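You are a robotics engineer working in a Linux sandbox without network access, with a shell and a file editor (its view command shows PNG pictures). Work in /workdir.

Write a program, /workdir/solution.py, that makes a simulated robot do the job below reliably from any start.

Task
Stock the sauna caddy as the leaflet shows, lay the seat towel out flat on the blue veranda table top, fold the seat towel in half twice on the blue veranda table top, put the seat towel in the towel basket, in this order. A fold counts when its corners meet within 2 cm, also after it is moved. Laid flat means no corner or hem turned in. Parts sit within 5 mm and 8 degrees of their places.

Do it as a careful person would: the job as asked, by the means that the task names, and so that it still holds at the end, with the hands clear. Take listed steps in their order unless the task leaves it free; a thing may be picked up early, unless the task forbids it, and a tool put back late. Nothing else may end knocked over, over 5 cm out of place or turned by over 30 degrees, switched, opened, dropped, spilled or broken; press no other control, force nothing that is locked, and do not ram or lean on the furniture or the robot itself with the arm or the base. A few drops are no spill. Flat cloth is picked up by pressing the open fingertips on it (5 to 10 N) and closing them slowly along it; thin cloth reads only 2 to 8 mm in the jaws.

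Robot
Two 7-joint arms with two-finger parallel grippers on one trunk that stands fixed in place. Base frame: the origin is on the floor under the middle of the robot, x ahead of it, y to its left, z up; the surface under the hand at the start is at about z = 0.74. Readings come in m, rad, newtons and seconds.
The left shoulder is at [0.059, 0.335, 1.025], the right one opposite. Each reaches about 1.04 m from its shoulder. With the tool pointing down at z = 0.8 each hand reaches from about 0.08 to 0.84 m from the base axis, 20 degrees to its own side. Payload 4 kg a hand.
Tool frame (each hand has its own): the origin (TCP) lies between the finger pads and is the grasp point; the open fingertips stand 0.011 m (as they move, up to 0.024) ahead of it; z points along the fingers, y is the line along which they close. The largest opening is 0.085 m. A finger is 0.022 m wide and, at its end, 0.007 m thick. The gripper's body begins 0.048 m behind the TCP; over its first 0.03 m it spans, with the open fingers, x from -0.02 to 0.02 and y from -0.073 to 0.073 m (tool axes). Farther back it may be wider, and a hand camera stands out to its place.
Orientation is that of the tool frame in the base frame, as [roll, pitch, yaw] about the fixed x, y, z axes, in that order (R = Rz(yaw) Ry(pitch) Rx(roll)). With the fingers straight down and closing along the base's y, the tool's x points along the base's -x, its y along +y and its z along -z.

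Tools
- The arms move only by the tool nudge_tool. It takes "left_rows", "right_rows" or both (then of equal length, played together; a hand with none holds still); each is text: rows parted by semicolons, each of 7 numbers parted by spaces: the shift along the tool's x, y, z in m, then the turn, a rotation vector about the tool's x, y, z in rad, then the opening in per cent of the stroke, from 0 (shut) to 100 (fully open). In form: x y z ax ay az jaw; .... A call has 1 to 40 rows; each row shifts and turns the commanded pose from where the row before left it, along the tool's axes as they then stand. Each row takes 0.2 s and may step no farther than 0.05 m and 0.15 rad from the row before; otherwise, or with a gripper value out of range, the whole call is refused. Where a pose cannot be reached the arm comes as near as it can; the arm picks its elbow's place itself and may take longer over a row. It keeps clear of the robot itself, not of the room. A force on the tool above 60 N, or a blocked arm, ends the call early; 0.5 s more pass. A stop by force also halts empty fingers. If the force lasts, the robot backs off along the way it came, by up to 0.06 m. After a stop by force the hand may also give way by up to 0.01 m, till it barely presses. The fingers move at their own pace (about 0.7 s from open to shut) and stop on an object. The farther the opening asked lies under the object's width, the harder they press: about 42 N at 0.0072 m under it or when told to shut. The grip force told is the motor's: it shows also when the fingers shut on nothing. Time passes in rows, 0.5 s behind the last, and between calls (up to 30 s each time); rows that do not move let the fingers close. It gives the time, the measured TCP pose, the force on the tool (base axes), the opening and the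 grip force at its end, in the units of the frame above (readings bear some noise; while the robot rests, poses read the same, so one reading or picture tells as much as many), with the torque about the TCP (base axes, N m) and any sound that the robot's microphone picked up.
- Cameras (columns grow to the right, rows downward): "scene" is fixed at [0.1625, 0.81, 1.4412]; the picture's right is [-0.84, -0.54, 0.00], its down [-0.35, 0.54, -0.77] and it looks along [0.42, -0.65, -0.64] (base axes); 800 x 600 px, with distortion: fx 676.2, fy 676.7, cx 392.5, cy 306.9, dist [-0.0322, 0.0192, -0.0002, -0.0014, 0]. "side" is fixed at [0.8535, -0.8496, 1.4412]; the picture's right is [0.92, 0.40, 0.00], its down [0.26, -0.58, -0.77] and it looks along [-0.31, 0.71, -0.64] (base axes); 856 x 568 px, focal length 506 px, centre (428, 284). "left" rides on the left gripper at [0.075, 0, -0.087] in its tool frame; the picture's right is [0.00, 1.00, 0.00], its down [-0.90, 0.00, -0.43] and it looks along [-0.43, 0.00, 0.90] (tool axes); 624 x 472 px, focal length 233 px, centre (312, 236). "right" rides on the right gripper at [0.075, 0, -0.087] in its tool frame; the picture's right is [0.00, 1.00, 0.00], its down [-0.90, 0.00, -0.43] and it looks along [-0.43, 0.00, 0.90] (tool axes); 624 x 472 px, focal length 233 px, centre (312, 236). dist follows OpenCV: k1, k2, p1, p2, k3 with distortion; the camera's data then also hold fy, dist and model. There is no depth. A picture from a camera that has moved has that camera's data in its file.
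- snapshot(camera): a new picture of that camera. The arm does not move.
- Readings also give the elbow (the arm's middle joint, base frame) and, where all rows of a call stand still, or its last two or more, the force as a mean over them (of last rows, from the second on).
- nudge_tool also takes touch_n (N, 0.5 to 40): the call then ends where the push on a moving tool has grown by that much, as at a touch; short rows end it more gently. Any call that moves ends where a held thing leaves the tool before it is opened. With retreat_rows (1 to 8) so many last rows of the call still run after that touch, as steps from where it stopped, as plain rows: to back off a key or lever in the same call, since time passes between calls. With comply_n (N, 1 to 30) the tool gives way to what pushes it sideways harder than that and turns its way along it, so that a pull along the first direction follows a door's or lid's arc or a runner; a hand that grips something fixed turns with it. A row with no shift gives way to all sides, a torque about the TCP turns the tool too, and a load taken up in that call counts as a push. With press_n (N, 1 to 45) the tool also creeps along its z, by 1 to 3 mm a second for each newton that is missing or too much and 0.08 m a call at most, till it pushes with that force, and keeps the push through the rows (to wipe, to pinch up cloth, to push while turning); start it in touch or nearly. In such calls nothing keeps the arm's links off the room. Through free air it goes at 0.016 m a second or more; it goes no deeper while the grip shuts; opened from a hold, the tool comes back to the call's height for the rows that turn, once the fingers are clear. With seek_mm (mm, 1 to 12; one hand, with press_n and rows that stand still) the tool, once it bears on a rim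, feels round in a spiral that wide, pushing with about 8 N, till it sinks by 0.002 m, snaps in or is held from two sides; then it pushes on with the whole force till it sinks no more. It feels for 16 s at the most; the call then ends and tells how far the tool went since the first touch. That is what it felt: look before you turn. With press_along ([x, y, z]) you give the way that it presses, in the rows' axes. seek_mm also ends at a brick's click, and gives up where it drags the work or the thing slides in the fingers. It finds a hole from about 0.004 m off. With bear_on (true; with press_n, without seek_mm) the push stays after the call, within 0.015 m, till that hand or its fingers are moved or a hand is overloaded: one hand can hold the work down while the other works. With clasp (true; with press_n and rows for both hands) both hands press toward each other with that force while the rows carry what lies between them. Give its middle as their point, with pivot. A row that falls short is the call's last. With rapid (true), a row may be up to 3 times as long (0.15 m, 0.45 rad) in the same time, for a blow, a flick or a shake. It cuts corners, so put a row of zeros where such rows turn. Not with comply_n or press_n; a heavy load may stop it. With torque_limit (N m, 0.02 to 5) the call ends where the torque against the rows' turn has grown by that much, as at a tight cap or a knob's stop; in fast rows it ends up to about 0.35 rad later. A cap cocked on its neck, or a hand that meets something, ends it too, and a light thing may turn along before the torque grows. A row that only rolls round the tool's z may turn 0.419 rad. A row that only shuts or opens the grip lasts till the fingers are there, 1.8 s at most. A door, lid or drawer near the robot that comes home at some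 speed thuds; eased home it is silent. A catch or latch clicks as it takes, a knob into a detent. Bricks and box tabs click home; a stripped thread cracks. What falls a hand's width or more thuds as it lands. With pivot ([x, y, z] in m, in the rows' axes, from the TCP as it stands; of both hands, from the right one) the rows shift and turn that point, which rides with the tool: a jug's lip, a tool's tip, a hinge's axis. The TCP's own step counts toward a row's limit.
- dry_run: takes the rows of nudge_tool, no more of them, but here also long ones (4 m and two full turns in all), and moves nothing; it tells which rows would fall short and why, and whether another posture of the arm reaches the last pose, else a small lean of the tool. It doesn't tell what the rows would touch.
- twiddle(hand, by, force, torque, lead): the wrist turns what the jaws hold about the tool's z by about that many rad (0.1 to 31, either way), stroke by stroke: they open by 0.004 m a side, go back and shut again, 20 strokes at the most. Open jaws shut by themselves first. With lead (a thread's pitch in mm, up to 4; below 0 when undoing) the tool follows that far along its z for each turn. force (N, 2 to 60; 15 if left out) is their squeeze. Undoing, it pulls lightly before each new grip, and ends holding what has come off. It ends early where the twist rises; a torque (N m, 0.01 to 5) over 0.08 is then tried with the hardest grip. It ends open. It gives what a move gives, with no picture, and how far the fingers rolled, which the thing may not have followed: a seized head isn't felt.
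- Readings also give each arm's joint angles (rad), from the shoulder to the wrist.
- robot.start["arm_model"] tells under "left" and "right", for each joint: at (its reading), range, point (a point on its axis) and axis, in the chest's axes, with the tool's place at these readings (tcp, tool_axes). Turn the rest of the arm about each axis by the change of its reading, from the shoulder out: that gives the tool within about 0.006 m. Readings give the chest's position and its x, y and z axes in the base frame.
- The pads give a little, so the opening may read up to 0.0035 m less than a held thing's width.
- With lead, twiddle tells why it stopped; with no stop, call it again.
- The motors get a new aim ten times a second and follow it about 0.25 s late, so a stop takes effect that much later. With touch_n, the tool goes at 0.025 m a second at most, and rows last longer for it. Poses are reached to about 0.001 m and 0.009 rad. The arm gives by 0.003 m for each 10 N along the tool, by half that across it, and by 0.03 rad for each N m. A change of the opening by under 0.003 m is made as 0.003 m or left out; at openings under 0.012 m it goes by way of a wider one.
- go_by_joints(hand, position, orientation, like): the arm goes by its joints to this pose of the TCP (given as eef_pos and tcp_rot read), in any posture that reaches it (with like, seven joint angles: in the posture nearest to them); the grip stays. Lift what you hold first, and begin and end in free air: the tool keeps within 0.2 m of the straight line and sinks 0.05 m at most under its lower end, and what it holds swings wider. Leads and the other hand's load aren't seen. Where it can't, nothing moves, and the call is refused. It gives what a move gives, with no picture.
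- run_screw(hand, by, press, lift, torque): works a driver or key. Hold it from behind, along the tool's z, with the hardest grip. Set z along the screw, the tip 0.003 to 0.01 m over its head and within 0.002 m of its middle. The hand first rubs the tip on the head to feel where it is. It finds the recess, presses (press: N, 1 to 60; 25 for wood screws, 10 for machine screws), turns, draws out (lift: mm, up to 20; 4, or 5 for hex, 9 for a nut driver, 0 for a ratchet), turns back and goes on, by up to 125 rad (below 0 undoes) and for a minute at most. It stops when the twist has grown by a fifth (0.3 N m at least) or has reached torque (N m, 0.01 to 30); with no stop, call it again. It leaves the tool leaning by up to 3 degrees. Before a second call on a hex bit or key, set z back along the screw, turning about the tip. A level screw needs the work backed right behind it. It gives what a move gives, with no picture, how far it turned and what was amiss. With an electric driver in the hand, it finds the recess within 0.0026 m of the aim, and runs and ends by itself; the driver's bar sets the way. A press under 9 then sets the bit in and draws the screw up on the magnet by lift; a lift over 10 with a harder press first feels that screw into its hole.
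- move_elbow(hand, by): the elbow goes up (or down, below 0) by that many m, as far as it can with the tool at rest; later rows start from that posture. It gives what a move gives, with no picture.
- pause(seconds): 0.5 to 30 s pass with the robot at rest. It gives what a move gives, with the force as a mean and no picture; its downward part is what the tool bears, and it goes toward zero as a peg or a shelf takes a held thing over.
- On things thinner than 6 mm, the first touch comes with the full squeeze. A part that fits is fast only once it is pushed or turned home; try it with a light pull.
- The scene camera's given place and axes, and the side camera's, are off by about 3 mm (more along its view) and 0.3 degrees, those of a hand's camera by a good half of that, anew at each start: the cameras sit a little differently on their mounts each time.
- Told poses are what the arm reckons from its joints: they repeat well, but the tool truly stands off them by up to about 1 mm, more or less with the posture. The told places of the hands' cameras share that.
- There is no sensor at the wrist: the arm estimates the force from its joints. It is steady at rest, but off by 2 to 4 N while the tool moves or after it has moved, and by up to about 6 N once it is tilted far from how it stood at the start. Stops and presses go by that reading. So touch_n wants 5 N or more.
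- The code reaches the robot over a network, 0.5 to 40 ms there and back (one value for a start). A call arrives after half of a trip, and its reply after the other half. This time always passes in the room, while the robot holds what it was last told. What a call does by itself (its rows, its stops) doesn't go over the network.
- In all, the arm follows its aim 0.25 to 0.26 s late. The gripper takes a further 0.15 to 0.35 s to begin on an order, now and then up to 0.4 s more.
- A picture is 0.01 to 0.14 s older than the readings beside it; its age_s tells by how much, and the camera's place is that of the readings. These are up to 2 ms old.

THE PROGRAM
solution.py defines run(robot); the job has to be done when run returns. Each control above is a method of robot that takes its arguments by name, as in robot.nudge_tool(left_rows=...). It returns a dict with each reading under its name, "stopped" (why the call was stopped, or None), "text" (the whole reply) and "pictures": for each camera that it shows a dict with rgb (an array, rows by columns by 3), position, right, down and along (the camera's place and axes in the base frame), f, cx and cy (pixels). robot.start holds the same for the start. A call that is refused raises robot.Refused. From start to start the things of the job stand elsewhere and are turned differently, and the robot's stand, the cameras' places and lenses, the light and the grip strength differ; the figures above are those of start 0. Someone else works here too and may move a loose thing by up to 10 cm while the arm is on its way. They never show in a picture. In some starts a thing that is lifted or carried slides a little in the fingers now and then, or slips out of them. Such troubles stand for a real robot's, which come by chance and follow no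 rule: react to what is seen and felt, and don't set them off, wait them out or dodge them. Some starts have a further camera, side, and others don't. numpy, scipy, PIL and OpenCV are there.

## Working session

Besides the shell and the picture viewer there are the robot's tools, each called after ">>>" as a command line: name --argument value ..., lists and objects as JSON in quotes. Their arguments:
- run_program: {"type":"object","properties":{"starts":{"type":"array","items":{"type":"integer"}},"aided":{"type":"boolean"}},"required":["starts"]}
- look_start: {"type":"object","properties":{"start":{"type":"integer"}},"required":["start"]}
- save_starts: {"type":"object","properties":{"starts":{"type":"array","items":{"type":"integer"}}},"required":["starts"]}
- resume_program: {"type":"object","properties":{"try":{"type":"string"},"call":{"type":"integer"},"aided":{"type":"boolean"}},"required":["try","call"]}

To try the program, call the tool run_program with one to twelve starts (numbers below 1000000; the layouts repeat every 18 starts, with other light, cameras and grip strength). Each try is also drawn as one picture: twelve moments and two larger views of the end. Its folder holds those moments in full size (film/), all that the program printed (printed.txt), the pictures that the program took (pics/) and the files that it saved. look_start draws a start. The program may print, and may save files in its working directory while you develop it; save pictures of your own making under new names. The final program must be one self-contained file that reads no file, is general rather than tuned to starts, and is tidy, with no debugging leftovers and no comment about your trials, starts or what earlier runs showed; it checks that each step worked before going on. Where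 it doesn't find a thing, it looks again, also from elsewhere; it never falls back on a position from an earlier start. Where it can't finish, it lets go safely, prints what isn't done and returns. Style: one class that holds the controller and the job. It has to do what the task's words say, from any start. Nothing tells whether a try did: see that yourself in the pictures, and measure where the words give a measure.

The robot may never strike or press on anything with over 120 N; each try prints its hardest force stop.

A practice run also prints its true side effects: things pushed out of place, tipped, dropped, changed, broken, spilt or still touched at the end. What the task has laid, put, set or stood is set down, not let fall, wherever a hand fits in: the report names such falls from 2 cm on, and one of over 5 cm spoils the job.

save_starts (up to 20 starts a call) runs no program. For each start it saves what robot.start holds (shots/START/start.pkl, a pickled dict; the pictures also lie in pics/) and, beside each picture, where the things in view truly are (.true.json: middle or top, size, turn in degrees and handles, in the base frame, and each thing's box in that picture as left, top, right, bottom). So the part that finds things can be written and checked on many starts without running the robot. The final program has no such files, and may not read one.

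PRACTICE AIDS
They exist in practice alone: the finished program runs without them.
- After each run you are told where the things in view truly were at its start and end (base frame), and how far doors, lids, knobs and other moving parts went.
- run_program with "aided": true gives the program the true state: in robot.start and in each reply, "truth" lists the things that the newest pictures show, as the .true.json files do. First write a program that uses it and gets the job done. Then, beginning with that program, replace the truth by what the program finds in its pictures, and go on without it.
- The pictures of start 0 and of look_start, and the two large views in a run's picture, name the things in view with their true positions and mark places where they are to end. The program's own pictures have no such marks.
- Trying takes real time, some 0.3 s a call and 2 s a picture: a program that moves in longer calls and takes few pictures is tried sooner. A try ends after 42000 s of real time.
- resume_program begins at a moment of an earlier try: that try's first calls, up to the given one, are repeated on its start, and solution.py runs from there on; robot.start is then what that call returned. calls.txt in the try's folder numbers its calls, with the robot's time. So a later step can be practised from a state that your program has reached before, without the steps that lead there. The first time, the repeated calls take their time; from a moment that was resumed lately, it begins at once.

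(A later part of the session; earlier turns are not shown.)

>>> run_program --starts '[90,92,93,95,98,99,101,105,106,107]' --aided true

```text
start 90: the program ran to its end; ended at 1012 s after 543 calls; force stops 0; side effects: none; picture: runs/141_start90/film.png
truly, at the start (base frame, m): sauna caddy middle [0.624, 0.397, 0.751], turned -97.0 degrees; brown scent bottle middle [0.557, 0.236, 0.785], turned -179.0 degrees; green scent bottle middle [0.739, 0.134, 0.785], turned -42.0 degrees; grey scent bottle middle [0.589, 0.069, 0.785], turned 160.0 degrees; foot balm pot middle [0.453, 0.125, 0.766], turned 87.0 degrees; round yellow soap middle [0.47, -0.024, 0.758], turned 64.0 degrees; round bath brush middle [0.493, 0.202, 0.773], turned 22.0 degrees; berry cordial can middle [0.609, 0.159, 0.786], turned -103.0 degrees; berry cordial can middle [0.716, 0.054, 0.786], turned 119.0 degrees; seat towel middle [0.546, -0.115, 0.759], its own corners [[0.556, -0.01, 0.741], [0.611, -0.158, 0.741], [0.492, -0.231, 0.742], [0.447, -0.064, 0.756]], 27% lying open; blue veranda table top top [0.72, -0.05, 0.74], turned -90.0 degrees; towel basket top [0.595, -0.42, 0.745], turned -90.0 degrees; towel basket middle [0.595, -0.42, 0.76], turned -90.0 degrees
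truly, at the end (base frame, m): sauna caddy middle [0.624, 0.397, 0.751], turned -97.0 degrees; brown scent bottle middle [0.672, 0.426, 0.793], turned 158.0 degrees; green scent bottle middle [0.663, 0.356, 0.793], turned 3.0 degrees; grey scent bottle middle [0.595, 0.436, 0.793], turned 159.0 degrees; foot balm pot middle [0.586, 0.365, 0.774], turned 86.0 degrees; round yellow soap middle [0.519, 0.445, 0.766], turned 64.0 degrees; round bath brush middle [0.51, 0.375, 0.781], turned 23.0 degrees; berry cordial can middle [0.739, 0.347, 0.794], turned -102.0 degrees; berry cordial can middle [0.747, 0.417, 0.794], turned 119.0 degrees; seat towel middle [0.595, -0.418, 0.749], its own corners [[0.492, -0.503, 0.754], [0.497, -0.498, 0.75], [0.492, -0.496, 0.746], [0.499, -0.503, 0.756]], 26% lying open; blue veranda table top top [0.72, -0.05, 0.74], turned -90.0 degrees; towel basket top [0.595, -0.42, 0.745], turned -90.0 degrees; towel basket middle [0.595, -0.42, 0.76], turned -90.0 degrees

start 92: the program ran to its end; ended at 895 s after 479 calls; force stops 0; side effects: none; picture: runs/141_start92/film.png
truly, at the start (base frame, m): sauna caddy middle [0.458, 0.451, 0.751], turned -72.0 degrees; brown scent bottle middle [0.56, 0.113, 0.785], turned 12.0 degrees; green scent bottle middle [0.623, 0.137, 0.785], turned -70.0 degrees; grey scent bottle middle [0.398, 0.045, 0.785], turned -65.0 degrees; foot balm pot middle [0.278, 0.171, 0.766], turned 80.0 degrees; round yellow soap middle [0.312, 0.008, 0.758], turned 90.0 degrees; round bath brush middle [0.351, 0.142, 0.773], turned 159.0 degrees; berry cordial can middle [0.452, 0.179, 0.786], turned 37.0 degrees; berry cordial can middle [0.546, 0.035, 0.786], turned 141.0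 degrees; seat towel middle [0.396, -0.115, 0.759], its own corners [[0.406, -0.01, 0.741], [0.461, -0.158, 0.741], [0.342, -0.23, 0.742], [0.297, -0.063, 0.756]], 27% lying open; blue veranda table top top [0.57, -0.05, 0.74], turned -90.0 degrees; towel basket top [0.52, -0.409, 0.745], turned -95.0 degrees; sauna caddy leaflet middle [0.767, 0.287, 0.873], turned -89.0 degrees; towel basket middle [0.52, -0.409, 0.76], turned -95.0 degrees
truly, at the end (base frame, m): sauna caddy middle [0.458, 0.451, 0.751], turned -72.0 degrees; brown scent bottle middle [0.487, 0.499, 0.793], turned 65.0 degrees; green scent bottle middle [0.511, 0.431, 0.793], turned -51.0 degrees; grey scent bottle middle [0.416, 0.473, 0.793], turned -103.0 degrees; foot balm pot middle [0.437, 0.407, 0.774], turned 84.0 degrees; round yellow soap middle [0.341, 0.45, 0.766], turned 91.0 degrees; round bath brush middle [0.363, 0.383, 0.781], turned 160.0 degrees; berry cordial can middle [0.561, 0.521, 0.794], turned 37.0 degrees; berry cordial can middle [0.582, 0.453, 0.794], turned 51.0 degrees; seat towel middle [0.52, -0.409, 0.75], its own corners [[0.406, -0.463, 0.755], [0.41, -0.485, 0.749], [0.406, -0.468, 0.753], [0.403, -0.461, 0.753]], 27% lying open; blue veranda table top top [0.57, -0.05, 0.74], turned -90.0 degrees; towel basket top [0.52, -0.409, 0.745], turned -95.0 degrees; towel basket middle [0.52, -0.409, 0.76], turned -95.0 degrees

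start 93: the program ran to its end; ended at 1137 s after 638 calls; force stops 0; side effects: none; picture: runs/141_start93/film.png
truly, at the start (base frame, m): sauna caddy middle [0.473, 0.561, 0.751], turned 115.0 degrees; brown scent bottle middle [0.479, 0.303, 0.785], turned 155.0 degrees; green scent bottle middle [0.588, 0.142, 0.785], turned 103.0 degrees; grey scent bottle middle [0.608, 0.213, 0.785], turned -35.0 degrees; foot balm pot middle [0.351, 0.342, 0.766], turned 102.0 degrees; round yellow soap middle [0.411, 0.202, 0.758], turned -47.0 degrees; round bath brush middle [0.508, 0.208, 0.773], turned 154.0 degrees; berry cordial can middle [0.285, 0.179, 0.786], turned 116.0 degrees; berry cordial can middle [0.569, 0.308, 0.786], turned 21.0 degrees; seat towel middle [0.446, 0.035, 0.759], its own corners [[0.456, 0.14, 0.741], [0.511, -0.008, 0.741], [0.392, -0.08, 0.742], [0.347, 0.087, 0.756]], 27% lying open; blue veranda table top top [0.62, 0.1, 0.74], turned -90.0 degrees; towel basket top [0.465, -0.278, 0.745], turned -90.0 degrees; sauna caddy leaflet middle [0.825, 0.49, 0.873], turned -81.0 degrees; towel basket middle [0.465, -0.278, 0.76], turned -90.0 degrees
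truly, at the end (base frame, m): sauna caddy middle [0.473, 0.561, 0.751], turned 115.0 degrees; brown scent bottle middle [0.447, 0.512, 0.793], turned 170.0 degrees; green scent bottle middle [0.417, 0.575, 0.793], turned 43.0 degrees; grey scent bottle middle [0.518, 0.545, 0.793], turned -31.0 degrees; foot balm pot middle [0.488, 0.607, 0.774], turned 102.0 degrees; round yellow soap middle [0.587, 0.575, 0.766], turned -47.0 degrees; round bath brush middle [0.558, 0.639, 0.781], turned 160.0 degrees; berry cordial can middle [0.349, 0.543, 0.794], turned 78.0 degrees; berry cordial can middle [0.378, 0.479, 0.794], turned 21.0 degrees; seat towel middle [0.454, -0.28, 0.752], its own corners [[0.376, -0.371, 0.749], [0.356, -0.357, 0.746], [0.358, -0.357, 0.749], [0.345, -0.359, 0.746]], 26% lying open; blue veranda table top top [0.62, 0.1, 0.74], turned -90.0 degrees; towel basket top [0.465, -0.278, 0.745], turned -90.0 degrees; towel basket middle [0.465, -0.278, 0.76], turned -90.0 degrees

start 95: the program ran to its end; ended at 919 s after 509 calls; force stops 0; side effects: none; picture: runs/141_start95/film.png
truly, at the start (base frame, m): sauna caddy middle [0.569, 0.392, 0.751], turned -88.0 degrees; brown scent bottle middle [0.616, 0.081, 0.785], turned 59.0 degrees; green scent bottle middle [0.62, 0.273, 0.785], turned -117.0 degrees; grey scent bottle middle [0.61, 0.181, 0.785], turned 14.0 degrees; foot balm pot middle [0.376, 0.206, 0.766], turned -93.0 degrees; round yellow soap middle [0.472, 0.158, 0.758], turned 172.0 degrees; round bath brush middle [0.534, 0.227, 0.773], turned -5.0 degrees; berry cordial can middle [0.726, 0.202, 0.786], turned -2.0 degrees; berry cordial can middle [0.712, 0.085, 0.786], turned -1.0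 degrees; seat towel middle [0.496, -0.065, 0.759], its own corners [[0.506, 0.04, 0.741], [0.561, -0.108, 0.741], [0.442, -0.18, 0.742], [0.397, -0.013, 0.756]], 27% lying open; blue veranda table top top [0.67, 0.0, 0.74], turned -90.0 degrees; towel basket top [0.483, -0.354, 0.745], turned -86.0 degrees; towel basket middle [0.483, -0.354, 0.76], turned -86.0 degrees
truly, at the end (base frame, m): sauna caddy middle [0.569, 0.392, 0.751], turned -88.0 degrees; brown scent bottle middle [0.612, 0.429, 0.793], turned 66.0 degrees; green scent bottle middle [0.614, 0.358, 0.793], turned -170.0 degrees; grey scent bottle middle [0.535, 0.426, 0.793], turned -46.0 degrees; foot balm pot middle [0.538, 0.355, 0.774], turned -92.0 degrees; round yellow soap middle [0.458, 0.422, 0.766], turned 172.0 degrees; round bath brush middle [0.46, 0.351, 0.781], turned -2.0 degrees; berry cordial can middle [0.687, 0.431, 0.794], turned -2.0 degrees; berry cordial can middle [0.691, 0.361, 0.794], turned -84.0 degrees; seat towel middle [0.483, -0.364, 0.749], its own corners [[0.372, -0.432, 0.746], [0.381, -0.438, 0.759], [0.375, -0.434, 0.761], [0.377, -0.435, 0.748]], 26% lying open; blue veranda table top top [0.67, 0.0, 0.74], turned -90.0 degrees; towel basket top [0.483, -0.354, 0.745], turned -86.0 degrees; towel basket middle [0.483, -0.354, 0.76], turned -86.0 degrees

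start 98: the program ran to its end; ended at 889 s after 485 calls; force stops 0; side effects: none; picture: runs/141_start98/film.png
truly, at the start (base frame, m): sauna caddy middle [0.51, 0.428, 0.751], turned -89.0 degrees; brown scent bottle middle [0.55, 0.133, 0.785], turned -89.0 degrees; green scent bottle middle [0.524, 0.232, 0.785], turned 77.0 degrees; grey scent bottle middle [0.606, 0.053, 0.785], turned 131.0 degrees; foot balm pot middle [0.403, 0.138, 0.766], turned 31.0 degrees; round yellow soap middle [0.324, 0.039, 0.758], turned 140.0 degrees; round bath brush middle [0.484, 0.14, 0.773], turned 18.0 degrees; berry cordial can middle [0.535, 0.057, 0.786], turned 96.0 degrees; berry cordial can middle [0.433, 0.047, 0.786], turned -158.0 degrees; seat towel middle [0.446, -0.115, 0.759], its own corners [[0.456, -0.01, 0.741], [0.511, -0.158, 0.741], [0.392, -0.23, 0.742], [0.347, -0.063, 0.756]], 27% lying open; blue veranda table top top [0.62, -0.05, 0.74], turned -90.0 degrees; towel basket top [0.468, -0.425, 0.745], turned -107.0 degrees; sauna caddy leaflet middle [0.812, 0.275, 0.873], turned -98.0 degrees; towel basket middle [0.468, -0.425, 0.76], turned -107.0 degrees
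truly, at the end (base frame, m): sauna caddy middle [0.51, 0.428, 0.751], turned -89.0 degrees; brown scent bottle middle [0.552, 0.463, 0.793], turned -44.0 degrees; green scent bottle middle [0.554, 0.394, 0.793], turned 39.0 degrees; grey scent bottle middle [0.476, 0.463, 0.793], turned 139.0 degrees; foot balm pot middle [0.478, 0.392, 0.774], turned 31.0 degrees; round yellow soap middle [0.399, 0.461, 0.766], turned 140.0 degrees; round bath brush middle [0.4, 0.391, 0.781], turned 18.0 degrees; berry cordial can middle [0.629, 0.465, 0.794], turned 97.0 degrees; berry cordial can middle [0.631, 0.394, 0.794], turned -128.0 degrees; seat towel middle [0.471, -0.429, 0.749], its own corners [[0.345, -0.467, 0.746], [0.356, -0.479, 0.752], [0.35, -0.477, 0.751], [0.347, -0.467, 0.748]], 27% lying open; blue veranda table top top [0.62, -0.05, 0.74], turned -90.0 degrees; towel basket top [0.468, -0.425, 0.745], turned -107.0 degrees; towel basket middle [0.468, -0.425, 0.76], turned -107.0 degrees

start 99: the program ran to its end; ended at 490 s after 244 calls; force stops 0; side effects: none; picture: runs/141_start99/film.png
truly, at the start (base frame, m): sauna caddy middle [0.526, 0.373, 0.751], turned -91.0 degrees; brown scent bottle middle [0.524, 0.252, 0.785], turned -102.0 degrees; green scent bottle middle [0.686, 0.256, 0.785], turned -153.0 degrees; grey scent bottle middle [0.479, 0.152, 0.785], turned 40.0 degrees; foot balm pot middle [0.612, 0.245, 0.766], turned 69.0 degrees; round yellow soap middle [0.387, 0.031, 0.758], turned -149.0 degrees; round bath brush middle [0.582, 0.158, 0.773], turned 125.0 degrees; berry cordial can middle [0.648, -0.005, 0.786], turned 55.0 degrees; berry cordial can middle [0.666, 0.103, 0.786], turned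 -114.0 degrees; seat towel middle [0.496, -0.065, 0.759], its own corners [[0.506, 0.04, 0.741], [0.561, -0.108, 0.741], [0.442, -0.18, 0.742], [0.397, -0.013, 0.756]], 27% lying open; blue veranda table top top [0.67, 0.0, 0.74], turned -90.0 degrees; towel basket top [0.51, -0.346, 0.745], turned -94.0 degrees; towel basket middle [0.51, -0.346, 0.76], turned -94.0 degrees; sauna caddy leaflet middle [0.895, 0.328, 0.873], turned -89.0 degrees
truly, at the end (base frame, m): sauna caddy middle [0.526, 0.373, 0.751], turned -91.0 degrees; brown scent bottle middle [0.569, 0.407, 0.793], turned -79.0 degrees; green scent bottle middle [0.569, 0.337, 0.793], turned -115.0 degrees; grey scent bottle middle [0.494, 0.409, 0.793], turned 40.0 degrees; foot balm pot middle [0.493, 0.338, 0.774], turned 91.0 degrees; round yellow soap middle [0.416, 0.41, 0.766], turned -149.0 degrees; round bath brush middle [0.51, 0.203, 0.763], turned 48.0 degrees; berry cordial can middle [0.646, 0.334, 0.794], turned 53.0 degrees; berry cordial can middle [0.648, 0.406, 0.794], turned -111.0 degrees; seat towel middle [0.496, -0.065, 0.759], its own corners [[0.506, 0.04, 0.741], [0.561, -0.108, 0.741], [0.442, -0.18, 0.742], [0.397, -0.013, 0.756]], 27% lying open; blue veranda table top top [0.67, 0.0, 0.74], turned -90.0 degrees; towel basket top [0.51, -0.346, 0.745], turned -94.0 degrees; towel basket middle [0.51, -0.346, 0.76], turned -94.0 degrees
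Not done: stock the caddy; lay the towel flat; fold it once; fold it again; put it in the basket

start 101: the program ran to its end; ended at 538 s after 272 calls; force stops 0; side effects: none; picture: runs/141_start101/film.png
truly, at the start (base frame, m): sauna caddy middle [0.518, 0.431, 0.751], turned -89.0 degrees; brown scent bottle middle [0.473, 0.252, 0.785], turned -10.0 degrees; green scent bottle middle [0.456, 0.053, 0.785], turned 76.0 degrees; grey scent bottle middle [0.583, 0.137, 0.785], turned 20.0 degrees; foot balm pot middle [0.299, 0.191, 0.766], turned 135.0 degrees; round yellow soap middle [0.364, 0.019, 0.758], turned -65.0 degrees; round bath brush middle [0.482, 0.18, 0.773], turned -59.0 degrees; berry cordial can middle [0.591, 0.212, 0.786], turned 46.0 degrees; berry cordial can middle [0.641, -0.006, 0.786], turned 26.0 degrees; seat towel middle [0.446, -0.115, 0.759], its own corners [[0.456, -0.01, 0.741], [0.511, -0.158, 0.741], [0.392, -0.231, 0.742], [0.347, -0.064, 0.756]], 27% lying open; blue veranda table top top [0.62, -0.05, 0.74], turned -90.0 degrees; towel basket top [0.537, -0.43, 0.745], turned -114.0 degrees; towel basket middle [0.537, -0.43, 0.76], turned -114.0 degrees; sauna caddy leaflet middle [0.83, 0.223, 0.873], turned -95.0 degrees
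truly, at the end (base frame, m): sauna caddy middle [0.518, 0.432, 0.751], turned -89.0 degrees; brown scent bottle middle [0.558, 0.467, 0.793], turned -75.0 degrees; green scent bottle middle [0.56, 0.398, 0.793], turned 39.0 degrees; grey scent bottle middle [0.483, 0.467, 0.793], turned 20.0 degrees; foot balm pot middle [0.484, 0.395, 0.774], turned 136.0 degrees; round yellow soap middle [0.406, 0.465, 0.766], turned -65.0 degrees; round bath brush middle [0.571, 0.186, 0.763], turned -143.0 degrees; berry cordial can middle [0.638, 0.4, 0.794], turned -36.0 degrees; berry cordial can middle [0.638, 0.471, 0.794], turned 23.0 degrees; seat towel middle [0.446, -0.115, 0.759], its own corners [[0.456, -0.01, 0.741], [0.511, -0.158, 0.741], [0.392, -0.231, 0.742], [0.347, -0.064, 0.756]], 27% lying open; blue veranda table top top [0.62, -0.05, 0.74], turned -90.0 degrees; towel basket top [0.537, -0.43, 0.745], turned -114.0 degrees; towel basket middle [0.537, -0.43, 0.76], turned -114.0 degrees
Not done: stock the caddy; lay the towel flat; fold it once; fold it again; put it in the basket

start 105: the program ran to its end; ended at 950 s after 489 calls; force stops 0; side effects: none; picture: runs/141_start105/film.png
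truly, at the start (base frame, m): sauna caddy middle [0.574, 0.432, 0.751], turned 130.0 degrees; brown scent bottle middle [0.452, 0.006, 0.785], turned 74.0 degrees; green scent bottle middle [0.684, -0.064, 0.785], turned 176.0 degrees; grey scent bottle middle [0.457, 0.066, 0.785], turned 70.0 degrees; foot balm pot middle [0.464, 0.151, 0.766], turned 89.0 degrees; round yellow soap middle [0.558, 0.054, 0.758], turned -31.0 degrees; round bath brush middle [0.597, 0.217, 0.773], turned -114.0 degrees; berry cordial can middle [0.685, 0.188, 0.786], turned -30.0 degrees; berry cordial can middle [0.657, 0.086, 0.786], turned -31.0 degrees; seat towel middle [0.546, -0.115, 0.759], its own corners [[0.556, -0.01, 0.741], [0.611, -0.158, 0.741], [0.492, -0.23, 0.742], [0.447, -0.063, 0.756]], 27% lying open; blue veranda table top top [0.72, -0.05, 0.74], turned -90.0 degrees; towel basket top [0.59, -0.4, 0.745], turned -96.0 degrees; towel basket middle [0.59, -0.4, 0.76], turned -96.0 degrees; sauna caddy leaflet middle [0.884, 0.228, 0.873], turned -94.0 degrees
truly, at the end (base frame, m): sauna caddy middle [0.574, 0.432, 0.751], turned 130.0 degrees; brown scent bottle middle [0.566, 0.377, 0.793], turned 81.0 degrees; green scent bottle middle [0.52, 0.43, 0.793], turned 138.0 degrees; grey scent bottle middle [0.625, 0.427, 0.793], turned 70.0 degrees; foot balm pot middle [0.579, 0.48, 0.774], turned 89.0 degrees; round yellow soap middle [0.683, 0.477, 0.766], turned -31.0 degrees; round bath brush middle [0.637, 0.53, 0.781], turned -114.0 degrees; berry cordial can middle [0.462, 0.381, 0.794], turned 52.0 degrees; berry cordial can middle [0.505, 0.328, 0.794], turned -30.0 degrees; seat towel middle [0.572, -0.398, 0.754], its own corners [[0.459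, -0.465, 0.758], [0.474, -0.461, 0.761], [0.473, -0.462, 0.746], [0.472, -0.479, 0.759]], 25% lying open; blue veranda table top top [0.72, -0.05, 0.74], turned -90.0 degrees; towel basket top [0.59, -0.4, 0.745], turned -96.0 degrees; towel basket middle [0.59, -0.4, 0.76], turned -96.0 degrees

start 106: the program ran to its end; ended at 888 s after 489 calls; force stops 0; side effects: none; picture: runs/141_start106/film.png
truly, at the start (base frame, m): sauna caddy middle [0.445, 0.461, 0.751], turned 91.0 degrees; brown scent bottle middle [0.456, 0.207, 0.785], turned 43.0 degrees; green scent bottle middle [0.512, 0.143, 0.785], turned -25.0 degrees; grey scent bottle middle [0.45, 0.066, 0.785], turned 73.0 degrees; foot balm pot middle [0.329, 0.278, 0.766], turned -107.0 degrees; round yellow soap middle [0.31, 0.101, 0.758], turned -97.0 degrees; round bath brush middle [0.378, 0.155, 0.773], turned 1.0 degrees; berry cordial can middle [0.502, 0.325, 0.786], turned 176.0 degrees; berry cordial can middle [0.656, -0.008, 0.786], turned 9.0 degrees; seat towel middle [0.396, -0.115, 0.759], its own corners [[0.406, -0.01, 0.741], [0.461, -0.158, 0.741], [0.342, -0.23, 0.742], [0.297, -0.063, 0.756]], 27% lying open; blue veranda table top top [0.57, -0.05, 0.74], turned -90.0 degrees; towel basket top [0.459, -0.416, 0.745], turned -84.0 degrees; sauna caddy leaflet middle [0.762, 0.265, 0.873], turned -91.0 degrees; towel basket middle [0.459, -0.416, 0.76], turned -84.0 degrees
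truly, at the end (base frame, m): sauna caddy middle [0.445, 0.461, 0.751], turned 91.0 degrees; brown scent bottle middle [0.403, 0.425, 0.793], turned 95.0 degrees; green scent bottle middle [0.402, 0.495, 0.793], turned 50.0 degrees; grey scent bottle middle [0.479, 0.426, 0.793], turned 73.0 degrees; foot balm pot middle [0.48, 0.497, 0.774], turned -107.0 degrees; round yellow soap middle [0.558, 0.428, 0.766], turned -98.0 degrees; round bath brush middle [0.557, 0.499, 0.781], turned 1.0 degrees; berry cordial can middle [0.325, 0.424, 0.794], turned 175.0 degrees; berry cordial can middle [0.326, 0.493, 0.794], turned 9.0 degrees; seat towel middle [0.457, -0.42, 0.749], its own corners [[0.367, -0.507, 0.756], [0.367, -0.511, 0.746], [0.368, -0.511, 0.748], [0.36, -0.509, 0.746]], 26% lying open; blue veranda table top top [0.57, -0.05, 0.74], turned -90.0 degrees; towel basket top [0.459, -0.416, 0.745], turned -84.0 degrees; towel basket middle [0.459, -0.416, 0.76], turned -84.0 degrees

start 107: the program ran to its end; ended at 1724 s after 885 calls; force stops 0; side effects: none; picture: runs/141_start107/film.png
truly, at the start (base frame, m): sauna caddy middle [0.523, 0.588, 0.751], turned -42.0 degrees; brown scent bottle middle [0.484, 0.236, 0.785], turned -7.0 degrees; green scent bottle middle [0.391, 0.305, 0.785], turned -174.0 degrees; grey scent bottle middle [0.727, 0.197, 0.785], turned 174.0 degrees; foot balm pot middle [0.331, 0.305, 0.766], turned 97.0 degrees; round yellow soap middle [0.309, 0.443, 0.758], turned 16.0 degrees; round bath brush middle [0.616, 0.156, 0.773], turned -148.0 degrees; berry cordial can middle [0.655, 0.353, 0.786], turned 85.0 degrees; berry cordial can middle [0.567, 0.246, 0.786], turned 96.0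 degrees; seat towel middle [0.446, 0.035, 0.759], its own corners [[0.456, 0.14, 0.741], [0.511, -0.008, 0.741], [0.392, -0.08, 0.742], [0.347, 0.087, 0.756]], 27% lying open; blue veranda table top top [0.62, 0.1, 0.74], turned -90.0 degrees; towel basket top [0.48, -0.276, 0.745], turned -75.0 degrees; sauna caddy leaflet middle [0.833, 0.481, 0.873], turned -86.0 degrees; towel basket middle [0.48, -0.276, 0.76], turned -75.0 degrees
truly, at the end (base frame, m): sauna caddy middle [0.523, 0.588, 0.751], turned -42.0 degrees; brown scent bottle middle [0.526, 0.643, 0.793], turned 8.0 degrees; green scent bottle middle [0.577, 0.596, 0.793], turned 103.0 degrees; grey scent bottle middle [0.474, 0.587, 0.793], turned 174.0 degrees; foot balm pot middle [0.527, 0.538, 0.774], turned 98.0 degrees; round yellow soap middle [0.422, 0.527, 0.766], turned 16.0 degrees; round bath brush middle [0.475, 0.481, 0.781], turned -151.0 degrees; berry cordial can middle [0.577, 0.702, 0.794], turned 87.0 degrees; berry cordial can middle [0.629, 0.654, 0.794], turned 43.0 degrees; seat towel middle [0.491, -0.283, 0.749], its own corners [[0.41, -0.389, 0.75], [0.406, -0.378, 0.748], [0.401, -0.375, 0.749], [0.407, -0.389, 0.746]], 27% lying open; blue veranda table top top [0.62, 0.1, 0.74], turned -90.0 degrees; towel basket top [0.484, -0.282, 0.745], turned -77.0 degrees; towel basket middle [0.484, -0.282, 0.76], turned -77.0 degrees
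```

```bash
cd /workdir; for d in runs/141_*; do echo "## $d"; grep -E "==|STEP|STOCKED|DONE|AT flat|Traceback|SETBACK|scooped \[0|slip|inside" $d/log.txt | sed -E 's/^\[([0-9]+) v([0-9]+) t([0-9]+) r[0-9]+\]/\1,v\2/' | grep -v "STEP smooth" | cut -c1-100 | tr '\n' ';' | sed 's/\.0//g' | cut -c1-2200; echo; done
```

```text
## runs/141_start101
26,v8 SETBACK first can;61,v18 SETBACK second can;203,v54 SETBACK brush;215,v59 SETBACK brush;226,v64 SETBACK brush;237,v69 SETBACK brush;248,v74 SETBACK brush;259,v79 SETBACK brush;270,v84 SETBACK brush;270,v84 STOCKED 0;272,v84 DONE 0;

## runs/141_start105
37,v12 SETBACK second can;154,v45 STOCKED 1;343,v74 AT flat 343;343,v74 STEP fold 1;354,v76 scooped [0017, 0019] None;361,v80 slip [[2, -6], [-3, -6]] spare [-2.5 -8.5] free [147. 145.];365,v82 slip [[0, -1], [0, -1]] spare [-3.5 -8.5] free [143. 134.];369,v84 slip [[0, -0], [0, -0]] spare [-2.5 -8.5] free [137. 123.];387,v89 == half [4. 8.];387,v89 STEP turn -0.12560000000000013;399,v90 == half [4. 7.];399,v90 STEP fold 2;410,v92 scooped [0036, 0108] None;417,v96 slip [[-3, -1], [0, -1]] spare [ -7. -10.] free [184. 184.];421,v98 slip [[0, -1], [0, -1]] spare [-2.  -2.5] free [174. 171.];442,v103 == quarter 47;442,v103 STEP stow;453,v105 == moved 33;464,v107 scooped [0067, 0055] None;488,v116 == stowed 21;488,v116 inside [[-125, -92], [99, 99]];489,v116 DONE 5;

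## runs/141_start106
140,v39 STOCKED 1;359,v85 AT flat 359;359,v85 STEP fold 1;370,v87 scooped [0019, 0019] None;377,v91 slip [[1, -3], [-2, -3]] spare [-3.5 -6. ] free [145. 146.];395,v96 == half [ 3. 10.];395,v96 STEP turn -03560000000000007;407,v97 == half [ 2. 10.];407,v97 STEP fold 2;418,v99 scooped [0024, 0053] None;425,v103 slip [[-3, -10], [-6, -10]] spare [-2.  -5.5] free [184. 184.];442,v108 == quarter 14;442,v108 STEP stow;453,v110 == moved 12;464,v112 scooped [0067, 0041] None;488,v121 == stowed 12;488,v121 inside [[-109, -87], [122, 91]];489,v121 DONE 5;

## runs/141_start107
140,v39 STOCKED 1;253,v58 AT flat 253;253,v58 STEP fold 1;264,v60 scooped [0019, 0015] None;271,v64 slip [[-2, -16], [-9, -16]] spare [ -4.5 -19. ] free [145. 145.];275,v66 slip [[-1, -10], [6, -10]] spare [-3.5  3. ] free [136. 121.];294,v71 == half [25. 46.];743,v157 AT flat 743;743,v157 STEP fold 1;754,v159 scooped [0122, 0019] None;761,v163 slip [[2, -4], [6, -4]] spare [-4.5 -3.5] free [146. 144.];780,v168 == half [ 9. 14.];780,v168 STEP turn 03310000000000004;792,v169 == half [ 8. 13.];792,v169 STEP fold 2;803,v171 scooped [0023, 0023] None;810,v175 slip [[9, -1], [5, -1]] spare [11. -1.] free [184. 184.];814,v177 slip [[-1, -0], [0, -0]] spare [  0. -12.] free [197. 185.];818,v179 slip [[0, 1], [1, 1]] spare [ -1.  -10.5] free [195. 171.];837,v184 == quarter 13;837,v184 STEP stow;848,v186 == moved 12;859,v188 scooped [0042, 0046] None;884,v197 == stowed 16;884,v197 inside [[-94, -89], [125, 88]];885,v197 DONE 5;

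## runs/141_start90
29,v8 SETBACK first can;51,v14 SETBACK first can;183,v51 STOCKED 1;404,v93 AT flat 404;404,v93 STEP fold 1;415,v95 scooped [0015, 0021] None;422,v99 slip [[-0, -2], [10, -2]] spare [-5.  -1.5] free [146. 145.];441,v104 == half [5. 9.];441,v104 STEP turn -06280000000000006;453,v105 == half [ 5. 10.];453,v105 STEP fold 2;464,v107 scooped [0025, 0025] None;471,v111 slip [[4, 7], [9, 7]] spare [5. 8.] free [184. 184.];475,v113 slip [[0, -1], [-1, -1]] spare [-5. -4.] free [192. 195.];496,v118 == quarter 16;496,v118 STEP stow;507,v120 == moved 16;518,v122 scooped [004, 0072] None;542,v131 == stowed 14;542,v131 inside [[-108, -86], [120, 99]];543,v131 DONE 5;

## runs/141_start92
140,v39 STOCKED 1;340,v74 AT flat 340;340,v74 STEP fold 1;351,v76 scooped [0014, 0022] None;358,v80 slip [[5, -9], [-3, -9]] spare [  0.5 -10.5] free [142. 145.];362,v82 slip [[-1, 1], [1, 1]] spare [-2.5 -2.5] free [141. 132.];380,v87 == half [ 5. 12.];380,v87 STEP turn -03560000000000007;392,v88 == half [ 5. 14.];392,v88 STEP fold 2;403,v90 scooped [0029, 0029] None;410,v94 slip [[6, -8], [11, -8]] spare [ 14.5 -20. ] free [184. 184.];414,v96 slip [[0, 0], [1, 0]] spare [8. 4.] free [197. 163.];432,v101 == quarter 23;432,v101 STEP stow;443,v103 == moved 23;454,v105 scooped [005, 005] None;478,v114 == stowed 25;478,v114 inside [[-108, -90], [118, 98]];479,v114 DONE 5;

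## runs/141_start93
140,v39 STOCKED 1;257,v61 AT flat 257;257,v61 STEP fold 1;268,v63 scooped [0019, 0019] None;275,v67 slip [[5, -2], [1, -2]] spare [-0.  -2.5] free [146. 144.];294,v72 == half [ 4. 13.];294,v72 STEP turn 0;306,v73 == half [ 4. 14.];306,v73 STEP fold 2;317,v75 scooped [0024, 0024] None;324,v79 slip [[3, -3], [4, -3]] spare [-2. -1.] free [184. 184.];341,v84 == quarter 17;341,v84 STEP stow;352,v86 == moved 17;363,v88 scooped [0036, 0032] None;375,v92 scooped [004, 0032] None;387,v96 scooped [004, 0032] None;507,v119 AT flat 507;507,v119 STEP fold 1;518,v121 scooped [0019, 0019] None;525,v125 slip [[1, -1], [-1, -1]] spare [-4.5 -3.5] free [146. 146.];543,v130 == half [ 4. 13.];543,v130 STEP turn 0;555,v131 == half [ 4. 13.];555,v131 STEP fold 2;566,v133 scooped [0029, 0032] None;573,v137 slip [[0, -7], [1, -7]] spare [-5. -2.] free [184. 184.];591,v142 == quarter 12;591,v142 STEP stow;602,v144 == moved 11;613,v146 scooped [004, 0103] None;637,v155 == stowed 33;637,v155 inside [[-121, -93], [103, 96]];638,v155 DONE 5;

## runs/141_start95
138,v39 STOCKED 1;374,v84 AT flat 374;374,v84 STEP fold 1;385,v86 scooped [0016, 0019] None;392,v90 slip [[0, -2], [-0, -2]] spare [-5.5 -7.5] free [145. 146.];396,v92 slip [[0, -0], [0, -0]] spare [-4.5 -7.5] free [137. 136.];414,v97 == half [4. 7.];414,v97 STEP turn -09500000000000011;426,v98 == half [4. 8.];426,v98 STEP fold 2;437,v100 scooped [0024, 0024] None;444,v104 slip [[4, -1], [4, -1]] spare [-1.  -6.5] free [184. 184.];462,v109 == quarter 14;462,v109 STEP stow;473,v111 == moved 15;484,v113 scooped [004, 0048] None;508,v122 == stowed 16;508,v122 inside [[-111, -104], [122, 89]];509,v122 DONE 5;

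## runs/141_start98
139,v39 STOCKED 1;343,v82 AT flat 343;343,v82 STEP fold 1;354,v84 scooped [002, 002] None;361,v88 slip [[2, -1], [4, -1]] spare [-4.5 -6.5] free [146. 146.];380,v93 == half [2. 6.];380,v93 STEP turn -0644000000000001;392,v94 == half [3. 5.];392,v94 STEP fold 2;403,v96 scooped [0029, 0116] None;410,v100 slip [[4, -7], [-1, -7]] spare [ -3.5 -10. ] free [184. 184.];414,v102 slip [[0, 0], [-0, 0]] spare [ -2.  -11.5] free [178. 171.];418,v104 slip [[0, -1], [0, -1]] spare [ 5. -9.] free [173. 157.];436,v109 == quarter 15;436,v109 STEP stow;447,v111 == moved 15;458,v113 scooped [0043, 0043] None;484,v122 == stowed 17;484,v122 inside [[-101, -87], [118, 90]];485,v122 DONE 5;

## runs/141_start99
26,v8 SETBACK first can;40,v14 SETBACK first can;164,v48 SETBACK brush;176,v53 SETBACK brush;187,v58 SETBACK brush;198,v63 SETBACK brush;209,v68 SETBACK brush;220,v73 SETBACK brush;231,v78 SETBACK brush;242,v83 SETBACK brush;242,v83 STOCKED 0;244,v83 DONE 0;
```

```bash
cd /workdir; for s in 99 101; do grep -n -m1 -A26 "hover brush" runs/141_start$s/log.txt | cut -c1-230; done
```

```text
78:[159 v48 t272 r296] hover brush [0.582 0.158 0.783 2.356 0.    0.    0.064] [0.6 0.8 0. ] 0.51
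79-[162 v48 t279 r301] shut 0.0468 19.5
80-  [163] STOP stopped in row 3 (left hand): the held thing left the tool; the commanded pose is now the measured one
81-[164 v48 t281 r303] SETBACK brush
82-[176 v53 t300 r322] leaflet [0.7988 0.3268 0.034 ] 0.63 caddy [0.5263 0.3726 4.6966] 0.73
83-[176 v53 t300 r332] lying brush 0.007239912606294145 [ 0.5048 -0.277 ] 2.7052741228718347
84-[176 v53 t300 r332] SETBACK brush
85-[187 v58 t326 r354] leaflet [0.7988 0.3253 0.014 ] 0.6 caddy [0.5263 0.3725 4.6965] 0.77
86-[187 v58 t326 r365] lying brush 0.030615435807332583 [ 0.3993 -0.2942] 4.77638898038469
87-[187 v58 t326 r365] SETBACK brush
88-[198 v63 t351 r386] leaflet [0.7988 0.3268 0.034 ] 0.62 caddy [0.5259 0.3727 4.6972] 0.73
89-[198 v63 t351 r397] lying brush 0.02463291904242066 [ 0.399  -0.2835] 1.4486370614359172
90-[198 v63 t351 r397] SETBACK brush
91-[209 v68 t379 r422] leaflet [0.7988 0.3253 0.029 ] 0.62 caddy [0.526  0.3727 4.6966] 0.72
92-[209 v68 t379 r434] lying brush 0.006969105574820741 [ 0.4853 -0.2797] 5.905026041820607
93-[209 v68 t379 r434] SETBACK brush
94-[220 v73 t408 r460] leaflet [0.7988 0.3268 0.0115] 0.62 caddy [0.5262 0.3726 4.6969] 0.71
95-[220 v73 t408 r473] lying brush 0.03599338010712109 [ 0.4098 -0.3055] 3.013592653589793
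96-[220 v73 t408 r473] SETBACK brush
97-[231 v78 t438 r499] leaflet [0.7988 0.3268 0.034 ] 0.61 caddy [0.5263 0.3728 4.6963] 0.71
98-[231 v78 t438 r513] lying brush 0.039559285161415554 [ 0.633 -0.275] 1.5707963267948966
99-[231 v78 t438 r513] SETBACK brush
100-[242 v83 t469 r541] leaflet [0.8003 0.3223 0.0065] 0.59 caddy [0.5264 0.3723 4.6963] 0.75
101-[242 v83 t469 r555] lying brush 0.007009146793583988 [ 0.472  -0.2833] 1.5707963267948966
102-[242 v83 t469 r555] SETBACK brush
103-[242 v83 t469 r555] STOCKED 0
104-[244 v83 t490 r569] DONE 0
92:[197 v54 t348 r375] hover brush [0.481 0.18  0.783 0.785 0.    0.    0.064] [0.3 2.  0. ] 0.45
93-[200 v54 t354 r379] shut 0.0472 23.2
94-  [202] STOP stopped in row 5 (left hand): the held thing left the tool; the commanded pose is now the measured one
95-  [202] !! heard: thud
96-[203 v54 t359 r384] SETBACK brush
97-[215 v59 t372 r398] leaflet [ 0.7323  0.2308 -0.086 ] 0.63 caddy [0.5168 0.4317 4.7363] 0.71
98-[215 v59 t372 r407] lying brush 0.033981552007964676 [ 0.455  -0.3035] 7.731822368615504
99-[215 v59 t372 r407] SETBACK brush
100-[226 v64 t395 r429] leaflet [ 0.7333  0.2333 -0.091 ] 0.62 caddy [0.5167 0.4316 4.7354] 0.71
101-[226 v64 t395 r443] lying brush 0.03657224800685668 [ 0.4725 -0.309 ] 9.1746186954104
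102-[226 v64 t395 r443] SETBACK brush
103-[237 v69 t426 r470] leaflet [ 0.7333  0.2308 -0.096 ] 0.63 caddy [0.5164 0.4316 4.7356] 0.72
104-[237 v69 t426 r485] lying brush 0.02075165151987486 [ 0.4748 -0.2947] 8.988459430051421
105-[237 v69 t426 r485] SETBACK brush
106-[248 v74 t456 r511] leaflet [ 0.7338  0.2323 -0.086 ] 0.6 caddy [0.5169 0.4316 4.7352] 0.68
107-[248 v74 t456 r526] lying brush 0.030141799988721005 [ 0.4558 -0.3038] 7.667822368615504
108-[248 v74 t456 r526] SETBACK brush
109-[259 v79 t487 r551] leaflet [ 0.7333  0.2333 -0.0985] 0.63 caddy [0.5169 0.4317 4.7354] 0.71
110-[259 v79 t487 r566] lying brush 0.02353845358382627 [ 0.4768 -0.293 ] 8.988459430051421
111-[259 v79 t487 r566] SETBACK brush
112-[270 v84 t518 r590] leaflet [ 0.7338  0.2308 -0.086 ] 0.66 caddy [0.5168 0.4317 4.7359] 0.73
113-[270 v84 t518 r605] lying brush 0.027758845693361234 [ 0.467  -0.3035] 8.988459430051421
114-[270 v84 t518 r605] SETBACK brush
115-[270 v84 t518 r605] STOCKED 0
116-[272 v84 t538 r615] DONE 0
```

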